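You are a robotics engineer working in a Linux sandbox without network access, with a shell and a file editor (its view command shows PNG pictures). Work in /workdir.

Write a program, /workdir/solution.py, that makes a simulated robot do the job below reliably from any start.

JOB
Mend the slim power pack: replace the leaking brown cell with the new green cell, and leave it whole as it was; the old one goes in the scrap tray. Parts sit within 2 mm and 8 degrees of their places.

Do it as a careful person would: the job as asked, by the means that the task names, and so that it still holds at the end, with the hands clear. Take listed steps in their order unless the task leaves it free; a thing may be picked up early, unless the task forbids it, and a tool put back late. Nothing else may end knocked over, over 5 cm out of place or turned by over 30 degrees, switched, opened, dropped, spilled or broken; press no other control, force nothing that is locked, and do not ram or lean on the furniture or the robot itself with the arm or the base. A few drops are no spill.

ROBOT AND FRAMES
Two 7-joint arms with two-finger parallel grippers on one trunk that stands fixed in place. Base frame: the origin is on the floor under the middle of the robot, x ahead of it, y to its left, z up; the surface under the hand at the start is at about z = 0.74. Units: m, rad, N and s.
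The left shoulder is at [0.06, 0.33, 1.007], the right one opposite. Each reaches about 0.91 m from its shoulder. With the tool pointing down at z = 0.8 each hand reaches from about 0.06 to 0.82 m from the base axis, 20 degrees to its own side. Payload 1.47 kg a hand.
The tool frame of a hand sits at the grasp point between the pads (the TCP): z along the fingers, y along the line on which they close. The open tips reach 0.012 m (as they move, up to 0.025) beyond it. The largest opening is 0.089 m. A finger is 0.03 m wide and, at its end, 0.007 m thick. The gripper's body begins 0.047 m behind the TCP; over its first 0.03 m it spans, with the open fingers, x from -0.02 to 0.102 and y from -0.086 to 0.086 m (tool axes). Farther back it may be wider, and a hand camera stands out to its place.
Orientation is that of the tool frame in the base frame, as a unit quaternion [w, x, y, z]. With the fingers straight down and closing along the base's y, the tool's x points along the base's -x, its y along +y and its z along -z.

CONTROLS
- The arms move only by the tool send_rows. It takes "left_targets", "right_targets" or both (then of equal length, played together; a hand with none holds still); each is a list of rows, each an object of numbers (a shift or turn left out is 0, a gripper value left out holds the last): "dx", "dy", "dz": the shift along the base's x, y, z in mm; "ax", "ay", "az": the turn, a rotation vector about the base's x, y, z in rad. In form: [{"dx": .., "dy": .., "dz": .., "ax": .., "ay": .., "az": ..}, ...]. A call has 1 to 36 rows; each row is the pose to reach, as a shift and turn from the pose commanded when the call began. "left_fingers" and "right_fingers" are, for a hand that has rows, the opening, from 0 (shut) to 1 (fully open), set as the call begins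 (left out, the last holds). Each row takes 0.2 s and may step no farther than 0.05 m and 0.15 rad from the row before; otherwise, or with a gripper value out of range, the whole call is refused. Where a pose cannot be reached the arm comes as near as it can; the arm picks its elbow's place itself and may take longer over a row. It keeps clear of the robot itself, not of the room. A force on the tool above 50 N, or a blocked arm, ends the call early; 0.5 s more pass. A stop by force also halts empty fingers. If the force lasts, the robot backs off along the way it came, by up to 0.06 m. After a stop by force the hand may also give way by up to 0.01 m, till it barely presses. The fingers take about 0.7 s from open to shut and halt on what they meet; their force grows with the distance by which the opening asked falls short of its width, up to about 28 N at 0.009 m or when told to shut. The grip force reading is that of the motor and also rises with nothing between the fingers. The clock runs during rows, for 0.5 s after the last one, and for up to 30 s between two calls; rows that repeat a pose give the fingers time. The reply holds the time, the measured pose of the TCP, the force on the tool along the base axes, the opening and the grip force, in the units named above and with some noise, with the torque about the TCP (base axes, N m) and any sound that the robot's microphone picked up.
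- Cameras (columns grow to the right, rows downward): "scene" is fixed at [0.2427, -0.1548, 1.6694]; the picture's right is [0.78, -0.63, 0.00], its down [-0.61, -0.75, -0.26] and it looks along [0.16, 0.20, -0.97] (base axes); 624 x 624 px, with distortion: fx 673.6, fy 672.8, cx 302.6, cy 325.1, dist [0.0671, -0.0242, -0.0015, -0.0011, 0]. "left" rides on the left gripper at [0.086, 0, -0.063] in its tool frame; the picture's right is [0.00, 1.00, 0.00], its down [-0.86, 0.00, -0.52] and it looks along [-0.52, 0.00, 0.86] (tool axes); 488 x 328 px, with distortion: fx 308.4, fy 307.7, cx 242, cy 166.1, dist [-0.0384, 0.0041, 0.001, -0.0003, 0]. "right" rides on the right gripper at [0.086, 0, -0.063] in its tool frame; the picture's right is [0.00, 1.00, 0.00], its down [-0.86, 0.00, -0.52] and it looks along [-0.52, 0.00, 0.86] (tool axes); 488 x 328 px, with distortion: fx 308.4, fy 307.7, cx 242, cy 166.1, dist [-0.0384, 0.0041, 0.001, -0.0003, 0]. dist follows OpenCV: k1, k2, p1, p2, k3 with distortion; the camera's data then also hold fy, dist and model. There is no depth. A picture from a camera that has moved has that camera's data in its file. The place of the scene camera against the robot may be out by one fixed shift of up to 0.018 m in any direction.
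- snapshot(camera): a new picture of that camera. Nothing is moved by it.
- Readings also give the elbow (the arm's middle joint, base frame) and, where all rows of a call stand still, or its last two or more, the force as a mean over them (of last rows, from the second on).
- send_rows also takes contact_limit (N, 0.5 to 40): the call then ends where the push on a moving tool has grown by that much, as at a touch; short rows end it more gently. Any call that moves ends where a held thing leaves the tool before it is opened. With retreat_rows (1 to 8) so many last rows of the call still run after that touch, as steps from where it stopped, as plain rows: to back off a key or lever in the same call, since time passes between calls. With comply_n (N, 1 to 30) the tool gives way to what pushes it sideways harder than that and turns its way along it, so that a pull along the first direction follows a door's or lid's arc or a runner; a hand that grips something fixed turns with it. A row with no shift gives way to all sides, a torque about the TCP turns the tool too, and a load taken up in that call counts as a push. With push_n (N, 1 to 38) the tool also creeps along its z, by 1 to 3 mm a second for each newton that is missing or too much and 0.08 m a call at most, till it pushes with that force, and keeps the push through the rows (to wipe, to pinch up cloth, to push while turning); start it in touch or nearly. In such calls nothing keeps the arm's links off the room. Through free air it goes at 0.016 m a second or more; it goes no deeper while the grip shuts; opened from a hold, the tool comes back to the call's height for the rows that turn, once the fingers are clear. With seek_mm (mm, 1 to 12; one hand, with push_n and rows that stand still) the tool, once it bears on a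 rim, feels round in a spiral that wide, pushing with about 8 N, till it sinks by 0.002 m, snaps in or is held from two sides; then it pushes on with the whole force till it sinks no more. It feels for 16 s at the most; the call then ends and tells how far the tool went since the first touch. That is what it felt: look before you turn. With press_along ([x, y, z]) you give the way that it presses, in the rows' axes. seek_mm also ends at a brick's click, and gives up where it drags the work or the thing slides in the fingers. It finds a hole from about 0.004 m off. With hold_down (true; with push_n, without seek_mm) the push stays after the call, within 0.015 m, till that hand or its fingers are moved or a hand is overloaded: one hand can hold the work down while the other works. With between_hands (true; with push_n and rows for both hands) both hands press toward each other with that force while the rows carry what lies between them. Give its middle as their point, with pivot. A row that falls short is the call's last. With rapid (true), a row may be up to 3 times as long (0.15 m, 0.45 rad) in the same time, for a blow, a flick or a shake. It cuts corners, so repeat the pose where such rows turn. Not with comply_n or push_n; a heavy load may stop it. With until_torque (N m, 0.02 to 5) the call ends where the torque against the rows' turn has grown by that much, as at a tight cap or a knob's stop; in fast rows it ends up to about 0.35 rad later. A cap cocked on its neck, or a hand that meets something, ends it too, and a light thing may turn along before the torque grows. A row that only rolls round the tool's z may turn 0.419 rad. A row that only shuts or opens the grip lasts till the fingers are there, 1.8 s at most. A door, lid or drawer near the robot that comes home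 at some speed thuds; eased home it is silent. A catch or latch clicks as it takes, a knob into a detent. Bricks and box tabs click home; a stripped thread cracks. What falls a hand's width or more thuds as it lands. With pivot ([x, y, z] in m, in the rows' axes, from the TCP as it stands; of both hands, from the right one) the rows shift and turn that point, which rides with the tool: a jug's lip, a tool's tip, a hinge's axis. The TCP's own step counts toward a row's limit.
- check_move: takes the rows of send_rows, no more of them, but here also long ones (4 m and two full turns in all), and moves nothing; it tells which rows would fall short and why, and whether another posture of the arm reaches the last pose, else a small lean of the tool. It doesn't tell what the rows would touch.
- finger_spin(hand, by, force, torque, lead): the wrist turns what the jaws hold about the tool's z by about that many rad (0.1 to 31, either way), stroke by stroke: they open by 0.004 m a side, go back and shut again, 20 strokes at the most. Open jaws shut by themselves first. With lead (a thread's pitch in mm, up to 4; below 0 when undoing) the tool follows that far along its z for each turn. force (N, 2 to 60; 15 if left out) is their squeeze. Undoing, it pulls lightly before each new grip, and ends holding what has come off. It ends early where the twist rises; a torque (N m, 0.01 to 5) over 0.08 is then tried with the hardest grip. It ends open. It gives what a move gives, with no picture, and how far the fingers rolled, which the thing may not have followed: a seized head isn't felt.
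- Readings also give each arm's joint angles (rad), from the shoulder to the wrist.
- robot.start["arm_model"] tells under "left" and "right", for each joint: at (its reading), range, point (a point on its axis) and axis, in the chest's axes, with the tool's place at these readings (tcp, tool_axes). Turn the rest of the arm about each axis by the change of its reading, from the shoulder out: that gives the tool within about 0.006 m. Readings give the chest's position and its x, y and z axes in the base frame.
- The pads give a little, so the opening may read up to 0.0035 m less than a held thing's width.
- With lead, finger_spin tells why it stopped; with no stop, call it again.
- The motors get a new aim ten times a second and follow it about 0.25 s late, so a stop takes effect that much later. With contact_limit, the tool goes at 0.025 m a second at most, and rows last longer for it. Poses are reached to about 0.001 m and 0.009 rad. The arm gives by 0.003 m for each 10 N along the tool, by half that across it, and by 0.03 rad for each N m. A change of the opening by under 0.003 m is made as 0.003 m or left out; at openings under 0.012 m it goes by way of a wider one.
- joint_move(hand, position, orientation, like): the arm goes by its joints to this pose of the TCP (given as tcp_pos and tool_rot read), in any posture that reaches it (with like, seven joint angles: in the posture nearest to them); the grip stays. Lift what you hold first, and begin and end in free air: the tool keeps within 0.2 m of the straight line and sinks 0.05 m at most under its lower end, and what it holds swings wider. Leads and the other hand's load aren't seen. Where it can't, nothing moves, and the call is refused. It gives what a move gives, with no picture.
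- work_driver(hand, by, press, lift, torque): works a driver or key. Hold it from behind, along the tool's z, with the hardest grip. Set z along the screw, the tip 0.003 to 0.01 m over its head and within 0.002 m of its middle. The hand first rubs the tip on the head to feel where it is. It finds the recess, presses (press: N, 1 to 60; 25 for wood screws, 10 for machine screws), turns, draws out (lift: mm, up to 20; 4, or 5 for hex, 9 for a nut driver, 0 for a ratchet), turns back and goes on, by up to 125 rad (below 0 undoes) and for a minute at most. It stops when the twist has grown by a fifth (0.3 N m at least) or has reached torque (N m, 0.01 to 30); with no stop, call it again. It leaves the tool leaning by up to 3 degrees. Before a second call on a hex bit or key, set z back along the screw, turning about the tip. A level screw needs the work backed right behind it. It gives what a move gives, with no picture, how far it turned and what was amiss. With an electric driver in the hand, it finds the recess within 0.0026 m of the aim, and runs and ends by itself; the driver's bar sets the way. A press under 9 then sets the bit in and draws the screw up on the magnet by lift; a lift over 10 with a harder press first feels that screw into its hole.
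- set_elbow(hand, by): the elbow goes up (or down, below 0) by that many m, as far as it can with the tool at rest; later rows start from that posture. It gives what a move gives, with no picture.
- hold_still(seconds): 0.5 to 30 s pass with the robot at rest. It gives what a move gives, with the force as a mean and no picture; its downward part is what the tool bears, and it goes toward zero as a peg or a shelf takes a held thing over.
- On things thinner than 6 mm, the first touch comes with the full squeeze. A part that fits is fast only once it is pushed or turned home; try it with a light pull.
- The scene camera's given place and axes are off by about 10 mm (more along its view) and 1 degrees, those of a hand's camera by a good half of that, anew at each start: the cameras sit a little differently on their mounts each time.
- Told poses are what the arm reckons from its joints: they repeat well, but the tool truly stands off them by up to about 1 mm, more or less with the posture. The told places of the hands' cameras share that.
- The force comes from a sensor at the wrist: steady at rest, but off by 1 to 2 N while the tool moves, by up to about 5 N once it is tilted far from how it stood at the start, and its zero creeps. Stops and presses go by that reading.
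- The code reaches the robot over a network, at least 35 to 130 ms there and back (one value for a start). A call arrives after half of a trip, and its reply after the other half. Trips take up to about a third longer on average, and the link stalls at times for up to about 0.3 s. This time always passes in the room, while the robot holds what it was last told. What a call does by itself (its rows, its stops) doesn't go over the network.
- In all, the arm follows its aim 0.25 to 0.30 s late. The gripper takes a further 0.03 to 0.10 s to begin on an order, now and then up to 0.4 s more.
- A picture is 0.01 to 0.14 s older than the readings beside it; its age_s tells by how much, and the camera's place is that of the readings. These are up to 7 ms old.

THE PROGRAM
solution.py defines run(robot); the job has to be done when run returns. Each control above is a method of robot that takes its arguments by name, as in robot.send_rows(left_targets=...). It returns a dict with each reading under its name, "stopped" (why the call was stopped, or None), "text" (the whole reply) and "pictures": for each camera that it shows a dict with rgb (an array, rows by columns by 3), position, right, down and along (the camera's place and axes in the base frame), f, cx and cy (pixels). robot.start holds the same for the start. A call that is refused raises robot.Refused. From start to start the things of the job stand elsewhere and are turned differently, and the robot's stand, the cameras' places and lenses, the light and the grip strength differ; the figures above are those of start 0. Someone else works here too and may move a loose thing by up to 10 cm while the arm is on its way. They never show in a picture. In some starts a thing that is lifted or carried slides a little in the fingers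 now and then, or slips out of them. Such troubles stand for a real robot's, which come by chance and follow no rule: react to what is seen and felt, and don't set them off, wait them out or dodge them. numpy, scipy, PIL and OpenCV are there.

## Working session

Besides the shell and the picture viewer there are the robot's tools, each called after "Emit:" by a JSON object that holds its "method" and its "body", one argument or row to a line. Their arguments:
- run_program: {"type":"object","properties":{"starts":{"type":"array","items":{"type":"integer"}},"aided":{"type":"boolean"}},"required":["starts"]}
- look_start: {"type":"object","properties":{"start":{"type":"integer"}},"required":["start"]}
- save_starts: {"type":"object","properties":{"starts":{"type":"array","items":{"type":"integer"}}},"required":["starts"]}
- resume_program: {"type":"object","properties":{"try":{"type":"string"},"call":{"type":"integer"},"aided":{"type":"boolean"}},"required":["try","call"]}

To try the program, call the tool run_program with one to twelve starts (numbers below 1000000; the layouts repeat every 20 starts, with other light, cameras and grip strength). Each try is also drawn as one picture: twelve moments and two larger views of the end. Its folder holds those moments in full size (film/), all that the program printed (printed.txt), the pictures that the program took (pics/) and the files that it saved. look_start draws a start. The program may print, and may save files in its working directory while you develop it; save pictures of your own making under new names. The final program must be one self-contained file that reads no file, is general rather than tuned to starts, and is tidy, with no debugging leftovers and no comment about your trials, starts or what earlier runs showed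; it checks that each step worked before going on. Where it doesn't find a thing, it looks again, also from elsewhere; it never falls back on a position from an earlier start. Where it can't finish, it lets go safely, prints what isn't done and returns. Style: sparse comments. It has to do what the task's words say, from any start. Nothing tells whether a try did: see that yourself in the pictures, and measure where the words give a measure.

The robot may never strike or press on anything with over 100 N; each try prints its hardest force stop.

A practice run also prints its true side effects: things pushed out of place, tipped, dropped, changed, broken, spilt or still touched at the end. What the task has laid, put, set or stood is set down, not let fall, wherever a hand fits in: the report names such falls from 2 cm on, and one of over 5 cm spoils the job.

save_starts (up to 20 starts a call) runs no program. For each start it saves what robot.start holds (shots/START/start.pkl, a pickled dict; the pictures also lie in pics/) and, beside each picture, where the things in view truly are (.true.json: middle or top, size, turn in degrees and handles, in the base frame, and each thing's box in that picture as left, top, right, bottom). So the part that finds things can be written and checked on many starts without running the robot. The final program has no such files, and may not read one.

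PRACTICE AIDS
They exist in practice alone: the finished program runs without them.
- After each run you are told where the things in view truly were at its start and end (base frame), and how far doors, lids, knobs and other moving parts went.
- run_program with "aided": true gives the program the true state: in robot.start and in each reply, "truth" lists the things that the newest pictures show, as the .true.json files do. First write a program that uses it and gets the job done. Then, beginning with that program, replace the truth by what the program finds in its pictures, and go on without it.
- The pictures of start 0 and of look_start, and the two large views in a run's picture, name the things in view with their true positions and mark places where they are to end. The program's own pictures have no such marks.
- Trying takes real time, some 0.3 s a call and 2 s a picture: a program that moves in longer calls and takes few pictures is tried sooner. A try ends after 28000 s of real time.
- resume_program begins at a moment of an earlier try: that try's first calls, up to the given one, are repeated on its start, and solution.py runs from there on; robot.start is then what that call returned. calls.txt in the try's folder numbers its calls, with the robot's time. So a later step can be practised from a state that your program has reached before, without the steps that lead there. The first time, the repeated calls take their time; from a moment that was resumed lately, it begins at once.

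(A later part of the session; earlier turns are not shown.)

Emit:
{"method": "run_program", "body": {
  "starts": [304,305,306,307,308,309,310,312,317,337,319,302],
  "aided": false
}}

```text
start 304: the program ran to its end; ended at 310 s after 237 calls; force stops 0; side effects: none; picture: runs/046_start304/film.png
truly, at the start (base frame, m): slim power pack middle [0.538, 0.036, 0.753], turned -112.0 degrees; green cell middle [0.441, 0.011, 0.748], turned 174.0 degrees; cell cover middle [0.545, 0.052, 0.757], turned -112.0 degrees; w scrap top [0.525, -0.19, 0.744], turned -90.0 degrees; scrap tray middle [0.525, -0.19, 0.755], turned -90.0 degrees; cell rest middle [0.525, 0.25, 0.75], turned -90.0 degrees; leaflet middle [0.753, 0.149, 0.873], turned -84.0 degrees; black charging insert middle [0.475, 0.505, 0.756], turned -107.0 degrees
truly, at the end (base frame, m): slim power pack middle [0.542, 0.032, 0.753], turned -111.0 degrees; cell cover middle [0.548, 0.048, 0.757], turned -111.0 degrees; leaking brown cell middle [0.523, -0.19, 0.752], turned -90.0 degrees; w scrap top [0.525, -0.19, 0.744], turned -90.0 degrees; leaflet middle [0.753, 0.149, 0.873], turned -84.0 degrees; cell rest middle [0.525, 0.25, 0.75], turned -90.0 degrees; scrap tray middle [0.525, -0.19, 0.755], turned -90.0 degrees; ink refill middle [0.505, -0.5, 0.797], turned -90.0 degrees; refill spring middle [0.505, -0.56, 0.754], turned -90.0 degrees; refill board middle [0.505, -0.53, 0.757], turned -90.0 degrees
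The pack is mended and the old cell is in the scrap tray.

start 305: the program ran to its end; ended at 395 s after 276 calls; force stops 0; side effects: none; picture: runs/046_start305/film.png
truly, at the start (base frame, m): slim power pack middle [0.594, -0.083, 0.753], turned -62.0 degrees; green cell middle [0.478, 0.274, 0.748], turned 180.0 degrees; cell cover middle [0.586, -0.068, 0.757], turned -62.0 degrees; w scrap top [0.461, 0.065, 0.744], turned -25.0 degrees; scrap tray middle [0.461, 0.065, 0.755], turned -25.0 degrees; cell rest middle [0.525, 0.2, 0.75], turned -90.0 degrees; black charging insert middle [0.475, 0.455, 0.756], turned -107.0 degrees
truly, at the end (base frame, m): slim power pack middle [0.597, -0.088, 0.753], turned -76.0 degrees; cell cover middle [0.593, -0.071, 0.757], turned -76.0 degrees; leaking brown cell middle [0.46, 0.062, 0.752], turned -25.0 degrees; w scrap top [0.461, 0.065, 0.744], turned -25.0 degrees; leaflet middle [0.804, -0.048, 0.873], turned -84.0 degrees; scrap tray middle [0.461, 0.065, 0.755], turned -25.0 degrees; cell rest middle [0.525, 0.2, 0.75], turned -90.0 degrees
The pack is mended and the old cell is in the scrap tray.

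start 306: the program ran to its end; ended at 408 s after 303 calls; force stops 0; side effects: none; picture: runs/046_start306/film.png
truly, at the start (base frame, m): slim power pack middle [0.382, -0.013, 0.753], turned -128.0 degrees; green cell middle [0.357, 0.236, 0.748], turned 161.0 degrees; cell cover middle [0.393, 0.001, 0.757], turned -128.0 degrees; w scrap top [0.425, -0.19, 0.744], turned -90.0 degrees; cell rest middle [0.425, 0.25, 0.75], turned -90.0 degrees; scrap tray middle [0.425, -0.19, 0.755], turned -90.0 degrees; leaflet middle [0.683, 0.015, 0.873], turned -103.0 degrees
truly, at the end (base frame, m): slim power pack middle [0.382, -0.014, 0.753], turned -128.0 degrees; cell clamp middle [0.508, -0.092, 0.746], turned -121.0 degrees; green cell middle [0.402, -0.009, 0.752], turned -128.0 degrees; green cell middle [0.382, 0.007, 0.752], turned -128.0 degrees; cell cover middle [0.325, 0.059, 0.75], turned -128.0 degrees; leaking brown cell middle [0.422, -0.19, 0.752], turned -89.0 degrees; w scrap top [0.425, -0.19, 0.744], turned -90.0 degrees; scrap tray middle [0.425, -0.19, 0.755], turned -90.0 degrees; leaflet middle [0.683, 0.015, 0.873], turned -103.0 degrees; cell rest middle [0.425, 0.25, 0.75], turned -90.0 degrees
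Stopped because the clamp is out of reach. Not done: put the clamp back; put the cover back.

start 307: the program ran to its end; ended at 305 s after 238 calls; force stops 0; side effects: none; picture: runs/046_start307/film.png
truly, at the start (base frame, m): slim power pack middle [0.51, 0.17, 0.753], turned -97.0 degrees; green cell middle [0.482, 0.308, 0.748], turned -102.0 degrees; cell cover middle [0.513, 0.187, 0.757], turned -97.0 degrees; w scrap top [0.361, 0.011, 0.744], turned -63.0 degrees; leaflet middle [0.689, -0.009, 0.873], turned -86.0 degrees; scrap tray middle [0.361, 0.011, 0.755], turned -63.0 degrees; cell rest middle [0.425, 0.3, 0.75], turned -90.0 degrees; black charging insert middle [0.375, 0.555, 0.756], turned -107.0 degrees; brass thumb nut middle [0.485, 0.568, 0.755], turned 90.0 degrees; nut board middle [0.485, 0.595, 0.747], turned -90.0 degrees
truly, at the end (base frame, m): slim power pack middle [0.514, 0.167, 0.753], turned -98.0 degrees; cell cover middle [0.516, 0.184, 0.757], turned -98.0 degrees; leaking brown cell middle [0.359, 0.01, 0.752], turned -62.0 degrees; w scrap top [0.361, 0.011, 0.744], turned -63.0 degrees; cell rest middle [0.425, 0.3, 0.75], turned -90.0 degrees; leaflet middle [0.689, -0.009, 0.873], turned -86.0 degrees; scrap tray middle [0.361, 0.011, 0.755], turned -63.0 degrees; ink refill middle [0.405, -0.45, 0.797], turned -90.0 degrees; refill board middle [0.405, -0.48, 0.757], turned -90.0 degrees; brass thumb nut middle [0.485, 0.568, 0.755], turned 90.0 degrees; black charging insert middle [0.375, 0.555, 0.756], turned -107.0 degrees; nut board middle [0.485, 0.595, 0.747], turned -90.0 degrees
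The pack is mended and the old cell is in the scrap tray.

start 308: the program ran to its end; ended at 345 s after 262 calls; force stops 0; side effects: none; picture: runs/046_start308/film.png
truly, at the start (base frame, m): slim power pack middle [0.328, 0.067, 0.753], turned -69.0 degrees; green cell middle [0.392, 0.204, 0.754], turned -88.0 degrees; cell cover middle [0.322, 0.083, 0.757], turned -69.0 degrees; w scrap top [0.425, -0.19, 0.744], turned -90.0 degrees; leaflet middle [0.627, 0.137, 0.873], turned -78.0 degrees; cell rest middle [0.379, 0.266, 0.75], turned -71.0 degrees; scrap tray middle [0.425, -0.19, 0.755], turned -90.0 degrees; black charging insert middle [0.375, 0.505, 0.756], turned -107.0 degrees; nut board middle [0.485, 0.545, 0.747], turned -90.0 degrees
truly, at the end (base frame, m): slim power pack middle [0.328, 0.067, 0.753], turned -69.0 degrees; cell cover middle [0.322, 0.083, 0.757], turned -69.0 degrees; leaking brown cell middle [0.423, -0.19, 0.752], turned -90.0 degrees; w scrap top [0.425, -0.19, 0.744], turned -90.0 degrees; scrap tray middle [0.425, -0.19, 0.755], turned -90.0 degrees; cell rest middle [0.379, 0.266, 0.75], turned -71.0 degrees; ink refill middle [0.405, -0.5, 0.797], turned -90.0 degrees; leaflet middle [0.627, 0.137, 0.873], turned -78.0 degrees; refill spring middle [0.405, -0.56, 0.754], turned -90.0 degrees; refill board middle [0.405, -0.53, 0.757], turned -90.0 degrees
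The pack is mended and the old cell is in the scrap tray.

start 309: the program ran to its end; ended at 301 s after 235 calls; force stops 0; side effects: none; picture: runs/046_start309/film.png
truly, at the start (base frame, m): slim power pack middle [0.443, -0.051, 0.753], turned -65.0 degrees; green cell middle [0.621, 0.073, 0.748], turned -53.0 degrees; cell cover middle [0.435, -0.036, 0.757], turned -65.0 degrees; w scrap top [0.525, -0.19, 0.744], turned -90.0 degrees; scrap tray middle [0.525, -0.19, 0.755], turned -90.0 degrees; ink refill middle [0.505, -0.5, 0.797], turned -90.0 degrees; cell rest middle [0.525, 0.25, 0.75], turned -90.0 degrees; refill board middle [0.505, -0.53, 0.757], turned -90.0 degrees
truly, at the end (base frame, m): slim power pack middle [0.449, -0.054, 0.753], turned -66.0 degrees; cell cover middle [0.442, -0.038, 0.757], turned -66.0 degrees; leaking brown cell middle [0.529, -0.19, 0.752], turned -90.0 degrees; w scrap top [0.525, -0.19, 0.744], turned -90.0 degrees; scrap tray middle [0.525, -0.19, 0.755], turned -90.0 degrees; cell rest middle [0.525, 0.25, 0.75], turned -90.0 degrees; ink refill middle [0.505, -0.5, 0.797], turned -90.0 degrees; leaflet middle [0.808, -0.05, 0.873], turned -85.0 degrees; refill board middle [0.505, -0.53, 0.757], turned -90.0 degrees
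The pack is mended and the old cell is in the scrap tray.

start 310: the program ran to its end; ended at 317 s after 241 calls; force stops 0; side effects: none; picture: runs/046_start310/film.png
truly, at the start (base frame, m): slim power pack middle [0.534, -0.025, 0.753], turned -137.0 degrees; green cell middle [0.399, 0.036, 0.748], turned -50.0 degrees; cell cover middle [0.546, -0.013, 0.757], turned -137.0 degrees; w scrap top [0.376, 0.135, 0.744], turned -92.0 degrees; scrap tray middle [0.376, 0.135, 0.755], turned -92.0 degrees; cell rest middle [0.475, 0.3, 0.75], turned -90.0 degrees; leaflet middle [0.736, 0.069, 0.873], turned -89.0 degrees; ink refill middle [0.455, -0.45, 0.797], turned -90.0 degrees
truly, at the end (base frame, m): slim power pack middle [0.538, -0.032, 0.753], turned -138.0 degrees; cell cover middle [0.551, -0.02, 0.757], turned -138.0 degrees; leaking brown cell middle [0.373, 0.135, 0.752], turned -91.0 degrees; w scrap top [0.376, 0.135, 0.744], turned -92.0 degrees; leaflet middle [0.736, 0.069, 0.873], turned -89.0 degrees; scrap tray middle [0.376, 0.135, 0.755], turned -92.0 degrees; ink refill middle [0.455, -0.45, 0.797], turned -90.0 degrees; refill board middle [0.455, -0.48, 0.757], turned -90.0 degrees; cell rest middle [0.475, 0.3, 0.75], turned -90.0 degrees
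The pack is mended and the old cell is in the scrap tray.

start 312: the program ran to its end; ended at 348 s after 262 calls; force stops 0; side effects: none; picture: runs/046_start312/film.png
truly, at the start (base frame, m): slim power pack middle [0.349, 0.157, 0.753], turned -34.0 degrees; green cell middle [0.44, 0.025, 0.748], turned -109.0 degrees; cell cover middle [0.335, 0.166, 0.757], turned -34.0 degrees; w scrap top [0.452, -0.086, 0.744], turned 151.0 degrees; scrap tray middle [0.452, -0.086, 0.755], turned 151.0 degrees; leaflet middle [0.727, -0.028, 0.873], turned -100.0 degrees; cell rest middle [0.475, 0.15, 0.75], turned -90.0 degrees; black charging insert middle [0.425, 0.405, 0.756], turned -107.0 degrees; brass thumb nut middle [0.535, 0.418, 0.755], turned 90.0 degrees; red mains insert middle [0.425, 0.49, 0.756], turned -102.0 degrees; nut board middle [0.535, 0.445, 0.747], turned -90.0 degrees; brass thumb nut middle [0.535, 0.472, 0.755], turned 90.0 degrees
truly, at the end (base frame, m): slim power pack middle [0.349, 0.156, 0.753], turned -34.0 degrees; cell cover middle [0.334, 0.166, 0.757], turned -34.0 degrees; leaking brown cell middle [0.45, -0.09, 0.752], turned -29.0 degrees; w scrap top [0.452, -0.086, 0.744], turned 151.0 degrees; cell rest middle [0.475, 0.15, 0.75], turned -90.0 degrees; scrap tray middle [0.452, -0.086, 0.755], turned 151.0 degrees; black charging insert middle [0.425, 0.405, 0.756], turned -107.0 degrees; ink refill middle [0.455, -0.6, 0.797], turned -90.0 degrees; brass thumb nut middle [0.535, 0.418, 0.755], turned 90.0 degrees; refill board middle [0.455, -0.63, 0.757], turned -90.0 degrees; leaflet middle [0.727, -0.028, 0.873], turned -100.0 degrees; nut board middle [0.535, 0.445, 0.747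], turned -90.0 degrees; red mains insert middle [0.425, 0.49, 0.756], turned -102.0 degrees; brass thumb nut middle [0.535, 0.472, 0.755], turned 90.0 degrees
The pack is mended and the old cell is in the scrap tray.

start 317: the program ran to its end; ended at 304 s after 240 calls; force stops 0; side effects: none; picture: runs/046_start317/film.png
truly, at the start (base frame, m): slim power pack middle [0.405, -0.042, 0.753], turned -44.0 degrees; green cell middle [0.559, 0.232, 0.748], turned -80.0 degrees; cell cover middle [0.392, -0.03, 0.757], turned -44.0 degrees; w scrap top [0.475, -0.24, 0.744], turned -90.0 degrees; scrap tray middle [0.475, -0.24, 0.755], turned -90.0 degrees; cell rest middle [0.475, 0.2, 0.75], turned -90.0 degrees; leaflet middle [0.64, -0.076, 0.873], turned -91.0 degrees; ink refill middle [0.455, -0.55, 0.797], turned -90.0 degrees
truly, at the end (base frame, m): slim power pack middle [0.407, -0.043, 0.753], turned -44.0 degrees; cell cover middle [0.395, -0.031, 0.757], turned -44.0 degrees; leaking brown cell middle [0.472, -0.24, 0.752], turned -91.0 degrees; w scrap top [0.475, -0.24, 0.744], turned -90.0 degrees; leaflet middle [0.64, -0.076, 0.873], turned -91.0 degrees; scrap tray middle [0.475, -0.24, 0.755], turned -90.0 degrees; cell rest middle [0.475, 0.2, 0.75], turned -90.0 degrees
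The pack is mended and the old cell is in the scrap tray.

start 337: the program ran to its end; ended at 326 s after 251 calls; force stops 0; side effects: none; picture: runs/046_start337/film.png
truly, at the start (base frame, m): slim power pack middle [0.405, -0.042, 0.753], turned -44.0 degrees; green cell middle [0.559, 0.232, 0.748], turned -80.0 degrees; cell cover middle [0.392, -0.03, 0.757], turned -44.0 degrees; w scrap top [0.475, -0.24, 0.744], turned -90.0 degrees; cell rest middle [0.475, 0.2, 0.75], turned -90.0 degrees; scrap tray middle [0.475, -0.24, 0.755], turned -90.0 degrees; leaflet middle [0.64, -0.076, 0.873], turned -91.0 degrees; black charging insert middle [0.425, 0.455, 0.756], turned -107.0 degrees; brass thumb nut middle [0.535, 0.468, 0.755], turned 90.0 degrees; ink refill middle [0.455, -0.55, 0.797], turned -90.0 degrees; nut board middle [0.535, 0.495, 0.747], turned -90.0 degrees
truly, at the end (base frame, m): slim power pack middle [0.409, -0.046, 0.753], turned -43.0 degrees; cell cover middle [0.397, -0.034, 0.757], turned -43.0 degrees; leaking brown cell middle [0.472, -0.24, 0.752], turned -90.0 degrees; w scrap top [0.475, -0.24, 0.744], turned -90.0 degrees; leaflet middle [0.64, -0.076, 0.873], turned -91.0 degrees; scrap tray middle [0.475, -0.24, 0.755], turned -90.0 degrees; cell rest middle [0.475, 0.2, 0.75], turned -90.0 degrees
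The pack is mended and the old cell is in the scrap tray.

start 319: the program ran to its end; ended at 424 s after 292 calls; force stops 0; side effects: none; picture: runs/046_start319/film.png
truly, at the start (base frame, m): slim power pack middle [0.631, 0.079, 0.753], turned -66.0 degrees; green cell middle [0.399, 0.281, 0.748], turned 176.0 degrees; cell cover middle [0.624, 0.095, 0.757], turned -66.0 degrees; w scrap top [0.611, -0.082, 0.744], turned -160.0 degrees; brass thumb nut middle [0.585, 0.468, 0.755], turned 90.0 degrees; black charging insert middle [0.475, 0.455, 0.756], turned -107.0 degrees; scrap tray middle [0.611, -0.082, 0.755], turned -160.0 degrees; nut board middle [0.585, 0.495, 0.747], turned -90.0 degrees; brass thumb nut middle [0.585, 0.522, 0.755], turned 90.0 degrees; cell rest middle [0.409, 0.2, 0.75], turned -123.0 degrees; red mains insert middle [0.475, 0.54, 0.756], turned -102.0 degrees; leaflet middle [0.82, -0.08, 0.873], turned -92.0 degrees
truly, at the end (base frame, m): slim power pack middle [0.631, 0.079, 0.753], turned -66.0 degrees; green cell middle [0.399, 0.281, 0.748], turned 176.0 degrees; cell cover middle [0.624, 0.095, 0.757], turned -66.0 degrees; w scrap top [0.611, -0.082, 0.744], turned -160.0 degrees; scrap tray middle [0.611, -0.082, 0.755], turned -160.0 degrees; ink refill middle [0.505, -0.55, 0.797], turned -90.0 degrees; refill board middle [0.505, -0.58, 0.757], turned -90.0 degrees; leaflet middle [0.82, -0.08, 0.873], turned -92.0 degrees; ballpoint barrel middle [0.525, -0.75, 0.793], turned -90.0 degrees
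Stopped because the pack was not found. Not done: find the things; measure the pack; bring the pack within reach; take the cover off; take the clamp out; tell the cells apart; put the old cell in the scrap tray; fit the new cell; put the clamp back; put the cover back.

start 302: the program ran to its end; ended at 345 s after 289 calls; force stops 0; side effects: none; picture: runs/046_start302/film.png
truly, at the start (base frame, m): slim power pack middle [0.552, -0.049, 0.753], turned -56.0 degrees; green cell middle [0.556, -0.163, 0.748], turned 97.0 degrees; cell cover middle [0.542, -0.034, 0.757], turned -56.0 degrees; w scrap top [0.575, -0.29, 0.744], turned -90.0 degrees; cell rest middle [0.575, 0.15, 0.75], turned -90.0 degrees; scrap tray middle [0.575, -0.29, 0.755], turned -90.0 degrees
truly, at the end (base frame, m): slim power pack middle [0.559, -0.054, 0.753], turned -56.0 degrees; cell cover middle [0.549, -0.039, 0.757], turned -56.0 degrees; leaking brown cell middle [0.577, -0.29, 0.752], turned -90.0 degrees; w scrap top [0.575, -0.29, 0.744], turned -90.0 degrees; cell rest middle [0.575, 0.15, 0.75], turned -90.0 degrees; leaflet middle [0.788, -0.079, 0.873], turned -99.0 degrees; scrap tray middle [0.575, -0.29, 0.755], turned -90.0 degrees
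The pack is mended and the old cell is in the scrap tray.
```

```bash
cd /workdir; ls; ls dev; ls runs | tail -30; wc -l dev/p1.py dev/p2.py solution.py; cat dev/p1.py
```

```text
__pycache__
dev
pics
runs
shots
solution.py
start0
ba0.npy
ba0.py
build.sh
cb.sh
chaos.py
e1.py
e10.py
e11.py
e12.py
e2.py
e3.py
e4.py
e5.py
e6.py
e7.py
e8.py
e9.py
ed.py
f1.py
f2.py
final.py
final_v1.py
final_v2.py
inside.py
jumps.py
kin.py
lg.sh
lib.py
lib0.py
margins.py
mont.py
mot.py
ortho.py
p1.py
p2.py
resume.py
show.py
t1.py
t2.py
v0.py
vis.py
vt.py
x1.py
x2.py
zoom.py
043_start107
043_start108
043_start109
043_start110
043_start112
044_start211
044_start213
044_start214
044_start215
044_start216
044_start217
044_start218
044_start219
044_start220
044_start221
044_start222
044_start223
045_start217
046_start302
046_start304
046_start305
046_start306
046_start307
046_start308
046_start309
046_start310
046_start312
046_start317
046_start319
046_start337
   509 dev/p1.py
   958 dev/p2.py
  1417 solution.py
  2884 total
"""Replace the power pack's leaking cell. The left hand does the work; the right one holds the pack."""
import pickle, time  #DBG
from contextlib import suppress
from itertools import chain

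import cv2
import numpy as np
from numpy.linalg import inv, norm
from scipy.optimize import least_squares
from scipy.spatial.transform import Rotation

MM = 0.001
DEG = np.pi / 180
LOG = []  #DBG
def note(*a): LOG.append(' '.join(str(np.round(np.float64(x), 1).tolist()).replace(',', '') if isinstance(x, (np.ndarray, float, np.floating)) else str(x) for x in a))  #DBG
def six(T): return np.r_[T[:3, 3] / MM, rotvec(T) / DEG]  #DBG


class Trouble(Exception):
    """A step that did not work."""


class OutOfReach(Trouble):
    """A place that the arm cannot get to from its present posture."""


# Poses are 4 x 4 matrices.

def shift(x=0.0, y=0.0, z=0.0):
    T = np.eye(4)
    T[:3, 3] = x, y, z
    return T


def turn(x=0.0, y=0.0, z=0.0):
    T = np.eye(4)
    T[:3, :3] = Rotation.from_rotvec([x, y, z]).as_matrix()
    return T


def axes(xyz):
    T = np.eye(4)
    T[:3, :3] = np.transpose(xyz)
    return T


def flat(x, y, z, yaw):
    return shift(x, y, z) @ turn(z=yaw)


def nudge(v):
    return shift(*v[:3]) @ turn(*v[3:6])


def at_height(T, z):
    return shift(z=z - T[2, 3]) @ T


def apply(T, points):
    return np.asarray(points, float) @ T[:3, :3].T + T[:3, 3]


def rotvec(T):
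    return Rotation.from_matrix(T[:3, :3]).as_rotvec()


def yaw_of(T):
    return np.arctan2(-T[0, 1], T[1, 1])


def level(T):
    return flat(*T[:3, 3], yaw_of(T))


def wrap(angle):
    return (angle + np.pi) % (2 * np.pi) - np.pi


def near(A, B, distance, angle):
    return norm(A[:3, 3] - B[:3, 3]) < distance and norm(rotvec(inv(A) @ B)) < angle


def within(points, pose, half):
    """Which points lie over a rectangle of these half sides."""
    return (abs(apply(inv(level(pose)), points)[..., :2]) < half).all(-1)


def tip_reach(gap):
    """How far the finger tips stand beyond the TCP at this opening."""
    return np.sqrt(0.055 ** 2 - (gap / 2 - 0.0085) ** 2) - 0.0296


def leaning(angle):
    """Fingers down, camera toward +x, the hand leaning back toward -x."""
    return turn(y=-angle) @ turn(x=np.pi)


def slant(gap):
    """The working pose, given for the pads' low corner: it clears the pack's posts, the camera looking down."""
    return leaning(30 * DEG) @ shift(0.0138, 0, 0.0006 - tip_reach(gap))


TABLE = 0.740
OPEN = 0.089
LENS = shift(0.0863, 0, -0.0632) @ turn(y=-31.13 * DEG) @ turn(z=np.pi / 2)

# The pack's frame lies on the table under its middle, with x toward the white head.
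PACK_TOP = 27 * MM
PACK_HALF = np.array([60, 27]) * MM
MARKS = np.array([[31, -12.6, 27], [31, 12.6, 27]] + [[51.1, y, 27] for y in (-9, -3, 3, 9)]) * MM

# Weights of red, green and blue.
DARK = np.float32([-1, -1, -1]) / 3
GREEN = np.float32([-0.7, 1, -0.3])
WARM = np.float32([0.7, 0, -0.7])
YELLOW = np.float32([0.3, 0.5, -0.8])


def blur(image, sigma):
    return cv2.GaussianBlur(image, (0, 0), sigma)


def sample(image, uv, outside=cv2.BORDER_REPLICATE):
    uv = np.float32(uv)
    grid = uv if uv.ndim == 3 else uv[None]
    values = cv2.remap(image, grid[..., 0], grid[..., 1], cv2.INTER_LINEAR, borderMode=outside)
    return values if uv.ndim == 3 else values[0]


def mesh(xs, ys, z):
    x, y = np.meshgrid(xs, ys)
    return np.stack([x, y, np.full_like(x, z, float)], -1)


class Shot:
    """A picture of the working hand's camera, scaled so that the bare table reads 1 in each colour."""

    def __init__(self, picture, tool, gap, lens):
        self.tool, self.gap = tool, gap
        self.focal = np.array([picture["f"], picture["fy"]])
        self.centre = np.array([picture["cx"], picture["cy"]])
        self.dist = np.array(picture["dist"], float)
        rgb = np.float32(picture["rgb"]) + 1
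        grey = rgb.mean(2)
        lit = grey > 0.6 * np.median(grey)
        self.image = np.float32(rgb / np.median(rgb[lit] / grey[lit, None], 0) / np.median(grey[lit]))
        self.mount(lens)

    def mount(self, lens):
        self.eye = self.tool @ lens
        self.frame = np.pad(np.ones(np.subtract(self.image.shape[:2], 4), np.float32), 2)
        self.clear = self.frame.copy()
        section = ((-0.5, 0), (8, 0), (13, -14), (18, -50), (-0.5, -50))
        for side in (-1, 1):
            finger = [[x, side * (self.gap / 2 + y * MM), tip_reach(self.gap) + z * MM]
                      for x in (-0.0155, 0.017) for y, z in section]
            corners = np.int32(self.pixels(apply(self.tool, finger)).round())
            cv2.fillConvexPoly(self.clear, cv2.convexHull(corners), 0)

    def pixels(self, points, eye=None):
        eye = self.eye if eye is None else eye
        p = (points - eye[:3, 3]) @ eye[:3, :3]
        x, y = np.moveaxis((p[..., :2] / np.maximum(p[..., 2:], MM)).clip(-2, 2), -1, 0)
        k1, k2, p1, p2, k3 = self.dist
        r = x * x + y * y
        g = 1 + r * (k1 + r * (k2 + r * k3))
        return self.centre + self.focal * np.stack([x * g + 2 * p1 * x * y + p2 * (r + 2 * x * x),
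                                                    y * g + p1 * (r + 2 * y * y) + 2 * p2 * x * y], -1)

    def points(self, uv, z):
        xy = cv2.undistortPoints((np.reshape(uv, (-1, 1, 2)) - self.centre) / self.focal, np.eye(3), self.dist)[:, 0]
        rays = np.c_[xy, np.ones(len(xy))] @ self.eye[:3, :3].T
        return self.eye[:3, 3] + rays * (z - self.eye[2, 3]) / np.minimum(rays[:, 2:], -0.3)

    def scale(self, z):
        """Pixels to the millimetre at this height."""
        return self.focal[0] * MM / (self.eye[2, 3] - z)

    def colours(self, points):
        return sample(self.image, self.pixels(points))

    def sees(self, points):
        uv = self.pixels(points)
        between = abs(apply(inv(self.tool), points)[..., 1]) < self.gap / 2 + 0.6 * MM
        clear, frame = (sample(mask, uv, cv2.BORDER_CONSTANT) for mask in (self.clear, self.frame))
        return np.where(between, frame, clear) > 0.99

    def edges(self, pose, lines, colour, reach, least):
        """Where, across each expected edge, the colour falls most steeply from inside to outside."""
        uv, ahead, out = (self.pixels(apply(pose, lines[0] + step * MM)) for step in (0, lines[1], lines[2]))
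        normal = (ahead - uv)[:, ::-1] * [1, -1] / np.maximum(norm(ahead - uv, axis=1, keepdims=True), 1e-9)
        normal *= np.sign(((out - uv) * normal).sum(1, keepdims=True))
        steps = np.arange(-reach - 1, reach + 1.1, 0.5)
        profile = sample(blur(self.image @ colour, 0.8), uv[:, None] + normal[:, None] * steps[:, None])
        fall = profile[:, :-2] - profile[:, 2:]
        best = (fall * (1 - 0.4 * (steps[1:-1] / reach) ** 2))[:, 1:-1].argmax(1) + 1
        a, b, c = (fall[np.arange(len(best)), best + i] for i in (-1, 0, 1))
        offset = steps[best + 1] + 0.25 * ((a - c) / np.minimum(a + c - 2 * b, -1e-6)).clip(-2, 2)
        return uv + normal * offset[:, None], normal, (b > least) & (abs(offset) < reach - 0.25)


def outline(segments, spacing=1.5):
    """Points, directions and outward directions along segments (start, end, outward) given in mm."""
    rows = []
    for start, end, outward in segments:
        length = norm(np.subtract(end, start))
        for point in np.linspace(start, end, int(length / spacing) + 2):
            rows.append([point * MM, np.subtract(end, start) / length, outward])
    return np.moveaxis(np.array(rows, float), 1, 0)


def box_sides(eye, x, y, height, corner, inset=0):
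    """A box's outline as seen from the eye: the foot of each side that shows, else its top edge."""
    segments, beyond = [], 3 + inset * eye[2] / height
    for s in (-1, 1):
        u, z = (x - inset, -height) if s * eye[0] > x + beyond else (x, 0)
        segments.append(((s * u, corner - y, z), (s * u, y - corner, z), (s, 0, 0)))
        v, z = (y - inset, -height) if s * eye[1] > y + beyond else (y, 0)
        segments.append(((corner - x, s * v, z), (x - corner, s * v, z), (0, s, 0)))
    return segments


def cell_sides(eye, start, end):
    across = np.array([0, eye[2], -eye[1]]) / np.hypot(eye[1], eye[2])
    return [(s * 8 * across + [start, 0, 0], s * 8 * across + [end, 0, 0], s * across) for s in (-1, 1)]


def cell_ring(eye, x, outward):
    angles = np.arctan2(eye[1], eye[2]) + np.array([-0.75, -0.25, 0.25, 0.75])
    ring = [(x, 8 * np.sin(a), 8 * np.cos(a)) for a in angles]
    return [(a, b, (outward, 0, 0)) for a, b in zip(ring, ring[1:])]


# A shape gives, for an eye in the thing's own frame (mm), its outlines with their colours and least contrasts.

def cover_shape(eye):
    return [(outline(box_sides(eye, 43, 27, 18, 3), 2.5), DARK, 0.018)]


def tray_shape(eye):
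    return [(outline(box_sides(eye, 55, 40, 30, 8, 2.5), 3), YELLOW, 0.04)]


def clamp_shape(eye):
    segments = []
    for s in (-1, 1):
        ends, sides = (-3 if s * eye[1] > 26 else -0.5), (-3 if s * eye[0] > 17 else -0.5)
        segments.append(((-7.5, 20.1 * s, ends), (7.5, 20.1 * s, ends), (0, s, 0)))
        segments.append(((21.25 * s, -3, -4.5), (21.25 * s, 3, -4.5), (s, 0, 0)))
        for t in (-1, 1):
            segments.append(((11 * s, 6.5 * t, sides), (11 * s, 16.5 * t, sides), (s, 0, 0)))
            segments.append(((14 * s, 4.45 * t, -4.3), (19 * s, 4.45 * t, -4.3), (0, t, 0)))
    return [(outline(segments, 1.2), WARM, 0.04)]


def new_cell_shape(eye):
    return [(outline(cell_sides(eye, -30, 16) + cell_ring(eye, -32, -1) + cell_ring(eye, 18.5, 1)), GREEN, 0.025),
            (outline(cell_sides(eye, 21, 29) + cell_ring(eye, 31.5, 1)), WARM, 0.04)]


def old_cell_shape(eye):
    return [(outline(cell_sides(eye, -30, 29) + cell_ring(eye, -32, -1) + cell_ring(eye, 31.5, 1)), WARM, 0.015)]


def looks_right(shot, shape, pose):
    """Whether the inside of a matched outline has the thing's own colour."""
    xs, ys = {tray_shape: ([-45, -20, 0, 20, 45], [-37.5, 37.5]), cover_shape: (range(-36, 37, 6), range(-20, 21, 5)),
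              clamp_shape: (range(-8, 9, 4), range(-16, 17, 4))}.get(shape, (range(-28, 5, 2), [-5, 0, 5]))
    points = apply(pose, mesh(xs, ys, 0).reshape(-1, 3) * MM)
    r, g, b = shot.colours(points[shot.sees(points)]).T if shot.sees(points).any() else np.zeros((3, 1))
    right = {tray_shape: b < 0.55 * g, new_cell_shape: g > 1.2 * r, clamp_shape: r > 1.45 * g,
             cover_shape: (r < 1.08 * b) & (g < 1.08 * b)}.get(shape, (r > 1.1 * g) & (r < 1.1) & (b > 0.45 * g))
    return right.mean() > (0.9 if shape is cover_shape else 0.5)


FINGER = np.array([[(16.2, 47.8, 9.75), (16.2, 50.4, 9.75), (1, 0, 1)],
                   [(13.2, 44.4, 10.8), (-9.8, 44.4, 10.8), (0, -1, 1)],
                   [(-14.2, 44.4, 5.7), (-14.2, 44.4, -8.3), (-1, -1, 0)],
                   [(16.2, 51.3, 8.2), (16.2, 51.3, -0.3), (1, 1, 0)]])
OPEN_FINGERS = outline(np.r_[FINGER, FINGER * [1, -1, 1]], 1.6)


def solve(misses, start, spread, slack):
    """Least squares that discounts misses well over slack pixels and keeps each unknown within about its spread."""
    def errors(v):
        miss = misses(v)
        return np.r_[miss / (1 + (miss / slack) ** 2) ** 0.33, v / spread]

    return least_squares(errors, start, x_scale=MM, max_nfev=30).x


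def fit(shots, shape, pose, spread, reaches=(8, 4, 2.5)):
    """Pull a shape onto the pictures' edges, within about spread (mm, degrees). Gives its pose and matching share."""
    spread = np.multiply(spread, [MM] * 3 + [DEG] * 3)
    v = np.zeros(6)
    for reach in reaches:
        now, matches, expected = pose @ nudge(v), [], 0
        for shot in shots:
            groups = [(lines[0], *shot.edges(now, lines, colour, reach, least))
                      for lines, colour, least in shape(apply(inv(now), shot.eye[:3, 3]) / MM)]
            points, uv, normal, found = map(np.concatenate, zip(*groups))
            visible = shot.sees(apply(now, points))
            expected += max(visible.sum(), 0.5 * len(points))
            matches.append((shot, points[found & visible], uv[found & visible], normal[found & visible]))

        def misses(v):
            moved = pose @ nudge(v)
            return np.concatenate([((shot.pixels(apply(moved, points)) - uv) * normal).sum(1)
                                   for shot, points, uv, normal in matches])

        v = solve(misses, v, spread, reach / 5)
    return pose @ nudge(v), (abs(misses(v)) < 1.2).sum() / expected


def candidates(shot, shape, z, allowed, count=7):
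    """The likeliest flat poses of a shape anywhere in the picture."""
    pitch = 2 * MM
    h, w = shot.image.shape[:2]
    seen = shot.points([[0, 0], [w, 0], [0, h], [w, h]], z)
    grid = mesh(*(np.arange(seen[:, i].min() - 0.02, seen[:, i].max() + 0.02, pitch) for i in (0, 1)), z)
    uv = shot.pixels(grid)
    view = sample(blur(shot.image, max(0.6, shot.scale(z))), uv)
    valid = cv2.erode(sample(shot.clear, uv, cv2.BORDER_CONSTANT), np.ones((3, 3)))
    groups = []
    for lines, colour, least in shape(np.array([0, 0, 1000.0])):
        slope = np.stack(np.gradient(view @ colour)[::-1], -1) * valid[..., None]
        slope /= norm(slope, axis=2, keepdims=True) + 1.5 * least
        groups.append((lines, blur(slope, 0.9)))
    total = sum(len(lines[0]) for lines, _ in groups)
    radius = int(max(norm(lines[0], axis=1).max() for lines, _ in groups) / pitch) + 1
    yaws = np.arange(0, 360, 5) * DEG
    scores = np.zeros((len(yaws), *valid.shape), np.float32)
    for score, yaw in zip(scores, yaws):
        for lines, slope in groups:
            u, v = (apply(turn(z=yaw), lines[0])[:, :2] / pitch + radius).round().astype(int).T
            kernel = np.zeros((2 * radius + 1, 2 * radius + 1, 2), np.float32)
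            np.add.at(kernel, (v, u), -apply(turn(z=yaw), lines[2])[:, :2] / total)
            for i in (0, 1):
                score += cv2.filter2D(slope[..., i], -1, kernel[..., i], borderType=cv2.BORDER_CONSTANT)
    best = scores.max(0) * allowed(grid)
    poses = []
    while len(poses) < count and best.max() > 0.15:
        v, u = np.unravel_index(best.argmax(), best.shape)
        poses.append(flat(*grid[v, u], yaws[scores[:, v, u].argmax()]))
        cv2.circle(best, (int(u), int(v)), 6, 0, -1)
    return poses


def spot(shot, point, colour, radius):
    """The centre, in pixels, of a small coloured mark on white near the point."""
    uv = shot.pixels(point)
    offsets = np.moveaxis(np.mgrid[-1.3:1.31:0.1, -1.3:1.31:0.1], 0, -1)
    far = norm(offsets, axis=2)
    offsets *= max(2.2, radius * shot.scale(point[2]))
    for _ in range(5):
        patch = sample(shot.image, uv + offsets)
        white = np.median(patch[(far > 1) & (far < 1.3)], 0)
        ink = (patch / white - 1) @ np.float32(colour) * (far < 1)
        if ink.max() < 0.08 or white.min() < 0.7:
            return None
        ink = np.maximum(ink - 0.25 * ink.max(), 0)
        uv = uv + np.tensordot(ink, offsets) / ink.sum()
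    return uv if sample(shot.clear, [uv], cv2.BORDER_CONSTANT)[0] > 0.99 else None


def marks_seen(shot, pack):
    """Which of the head's two crosses and four lamps show, and where."""
    looks = [((0.5, -1, -0.3), 3.6)] * 2 + [((-1, -0.3, 0.5), 2.4)] * 4
    found = [spot(shot, point, *look) for point, look in zip(apply(pack, MARKS), looks)]
    index = np.flatnonzero([uv is not None for uv in found])
    return index, np.reshape([found[i] for i in index], (-1, 2))


def fit_pack(shot, pack):
    for count, tolerance in ((2, 6 * MM), (6, 1.5 * MM)):
        index, uv = marks_seen(shot, pack)
        if list(index[:2]) != [0, 1]:
            return None
        seen, marks = shot.points(uv[:count], pack[2, 3] + PACK_TOP), MARKS[index[:count]]
        good = norm(seen - apply(pack, marks), axis=1) < tolerance
        if not good[:2].all() or good.sum() < min(count, 4):
            return None
        seen, marks = seen[good] @ [1, 1j, 0], marks[good] @ [1, 1j, 0]
        yaw = np.angle(np.vdot(marks - marks.mean(), seen - seen.mean()))
        origin = seen.mean() - marks.mean() * np.exp(1j * yaw)
        pack = flat(origin.real, origin.imag, pack[2, 3], yaw)
    return pack


def find_pack(shot, table, allowed):
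    """The pack's pose, from two red crosses on a head that is whiter than all round it."""
    r, g, b = np.moveaxis(shot.image, 2, 0)
    scale = shot.scale(table + PACK_TOP)
    red = (r - (g + b) / 2) / (blur(g, 2 * scale) + 0.1)
    red = blur(red, 1.2 * scale) - blur(red, 3 * scale)
    v, u = np.nonzero((red == cv2.dilate(red, np.ones((7, 7)))) & (red > 0.025) & (blur(b, 3 * scale) > 0.65))
    order = np.argsort(-red[v, u])[:40]
    if len(order) < 2:
        return None
    places = shot.points(np.c_[u, v][order], table + PACK_TOP)
    places = places[allowed(places)]
    head = np.array([[x, y, 27] for x in (38, 45) for y in (-21, -7, 7, 21)]) * MM
    around = np.array([[x, s * y, 27] for x, y in ((44, 39), (15, 12.5), (70, 12.5)) for s in (-1, 1)]) * MM
    best, pack = 0.1, None
    for a in places:
        for b in places[abs(norm(places - a, axis=1) - 0.0252) < 0.003]:
            pose = flat(*(a + b)[:2] / 2, table, np.arctan2(a[0] - b[0], b[1] - a[1])) @ shift(-MARKS[0, 0])
            white = np.sort(shot.colours(apply(pose, head)).min(1))[1]
            score = 1 - np.sort(shot.colours(apply(pose, around)).min(1))[-3] / white
            fitted = fit_pack(shot, pose) if white > 0.8 and score > best else None
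            if fitted is not None:
                best, pack = score, fitted
    return pack


def finger_edges(shots, lens, reach):
    """The open fingers' edges, from those pictures that have something plain and light behind them."""
    seen = []
    for shot in shots:
        shot.mount(lens)
        uv, normal, found = shot.edges(shot.tool, OPEN_FINGERS, DARK, reach, 0.07)
        behind = sample(shot.image, uv + 3 * normal)
        found &= (behind.min(1) > 0.6) & (np.ptp(behind, axis=1) < 0.2)
        found &= sample(shot.frame, uv, cv2.BORDER_CONSTANT) > 0.99
        seen.append(np.where(found[:, None], uv, np.nan))
    found = np.isfinite(seen)[..., 0].any(0)
    return OPEN_FINGERS[0][found], np.nanmedian(np.array(seen)[:, found], 0), normal[found]


def calibrate(shots, views=(), pack=np.eye(4)):
    """The camera's place on the hand, from the open fingers and views (shot, indices, pixels) of the pack's marks."""
    pixels = shots[0].pixels
    backdrop = blur(np.max([shot.image.min(2) for shot in shots], 0).clip(0, 0.9), 1)
    offsets = np.moveaxis(np.mgrid[-14:15, -14:15, -26:27:2], 0, -1).reshape(-1, 1, 3) * MM
    outside, inside = (sample(backdrop, pixels(OPEN_FINGERS[0] + s * OPEN_FINGERS[2] - offsets @ LENS[:3, :3].T, LENS))
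                       for s in (MM, -MM))
    v = np.r_[offsets[(outside - inside).mean(1).argmax(), 0], np.zeros(7)]
    spread = np.array([6, 6, 8, 10, 10, 10, 50, 50, 0.7, 200]) * MM
    for reach in (6, 3, 3):
        points, uv, normal = finger_edges(shots, LENS @ nudge(v), reach)

        def misses(v):
            lens, moved = LENS @ nudge(v), pack @ flat(*v[6:])
            marks = [(pixels(apply(moved, MARKS[i]), shot.tool @ lens) - seen).ravel() for shot, i, seen in views]
            return np.concatenate([2 * ((pixels(points, lens) - uv) * normal).sum(1), *marks])

        v = solve(misses, v, 3 * spread, reach / 4)
    both = min((points[:, 1] > 0).sum(), (points[:, 1] < 0).sum()) > 9
    miss = np.percentile(abs(misses(v)), 85) if both else np.inf
    note('calib', v / MM, 'miss x100', miss * 100, len(points), len(views))  #DBG
    return LENS @ nudge(v), pack @ flat(*v[6:]), miss


class Bench:
    """A map of the bare table, and the leaflet that stands at its far side."""
    PITCH = 2 * MM

    def __init__(self, shots, table):
        self.grid = mesh(np.arange(0.1, 0.85, self.PITCH), np.arange(-0.5, 0.56, self.PITCH), table)
        self.seen, self.free = np.any([self.read(shot) for shot in shots], 0)
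        self.leaflet = self.find_leaflet()

    def read(self, shot):
        uv = shot.pixels(self.grid)
        view = np.log(sample(blur(shot.image, 1.1 * shot.scale(self.grid[0, 0, 2])), uv))
        seen = cv2.erode(sample(shot.clear, uv, cv2.BORDER_CONSTANT), np.ones((5, 5))) > 0.99
        grey = view.mean(2)
        plain = seen & (np.hypot(*np.gradient(grey)) < 0.035) & (np.ptp(view, axis=2) < 0.25) & (grey > -0.7)
        count, labels, stats, _ = cv2.connectedComponentsWithStats(cv2.erode(np.uint8(plain), np.ones((3, 3))))
        wide = [i for i in range(1, count) if stats[i, 4] > 2000 and abs(np.median(grey[labels == i])) < 0.22]
        return seen, cv2.dilate(np.uint8(np.isin(labels, wide)), np.ones((3, 3))) > 0

    def cells(self, points):
        return (points[..., :2] - self.grid[0, 0, :2]) / self.PITCH

    def find_leaflet(self):
        """The middle of the leaflet's foot: a long straight border of the bare table. Its x points into the leaflet."""
        free = np.float32(self.free)
        taken = np.float32(self.seen & ~self.free)
        best, pose = 0.15, flat(0.75, 0, self.grid[0, 0, 2], 0)
        patch = mesh(np.arange(-0.2, 0.2, 0.002), np.arange(-0.45, 0.45, 0.005), 0)
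        for yaw in np.arange(-30, 31) * DEG:
            strip = apply(flat(0.62, 0, self.grid[0, 0, 2], yaw), patch)
            before, beyond = (sample(m, self.cells(strip), cv2.BORDER_CONSTANT) for m in (free, taken))
            border = before[:, :-6] * beyond[:, 3:-3] * beyond[:, 6:] - 0.2 * before[:, 6:]
            score = cv2.blur(border, (3, 84), borderType=cv2.BORDER_CONSTANT)
            v, u = np.unravel_index(score.argmax(), score.shape)
            if score[v, u] > best:
                best, pose = score[v, u], flat(*strip[v, u + 4], yaw)
        note('leaflet', pose[:2, 3] / MM, yaw_of(pose) / DEG, best * 100)  #DBG
        return pose

    def open_table(self, points):
        x, y, _ = np.moveaxis(apply(inv(self.leaflet), points), -1, 0)
        return ((x < 0) | (abs(y) > 0.24)) & (abs(points[..., 1]) < 0.47) & (points[..., 0] < 0.8)

    def is_free(self, points):
        free = sample(np.float32(self.free), self.cells(points), cv2.BORDER_CONSTANT)
        return self.open_table(points).all() and free.min() > 0.4

    def clearance(self, tools, gap):
        """The least distance of the hand from the leaflet over these poses."""
        finger = (gap / 2, 0.008, 0.022), (0.03 + gap / 2, -0.05, 0.025)
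        balls = np.array([[0, s * y, z, r] for s in (-1, 1) for y, z, r in finger]
                         + [[0.094, 0, -0.079, 0.023], [0.005, 0, -0.09, 0.052]]
                         + [[0, 0, z, 0.05] for z in (-0.15, -0.2, -0.25, -0.29)])
        x, y, z = np.concatenate([apply(inv(self.leaflet) @ T, balls[:, :3]) for T in tools]).T
        face = z * np.sin(28 * DEG) - x * np.cos(28 * DEG)
        return (np.max([face, abs(y) - 0.23, z - 0.27], 0) - np.tile(balls[:, 3], len(tools))).min()
```

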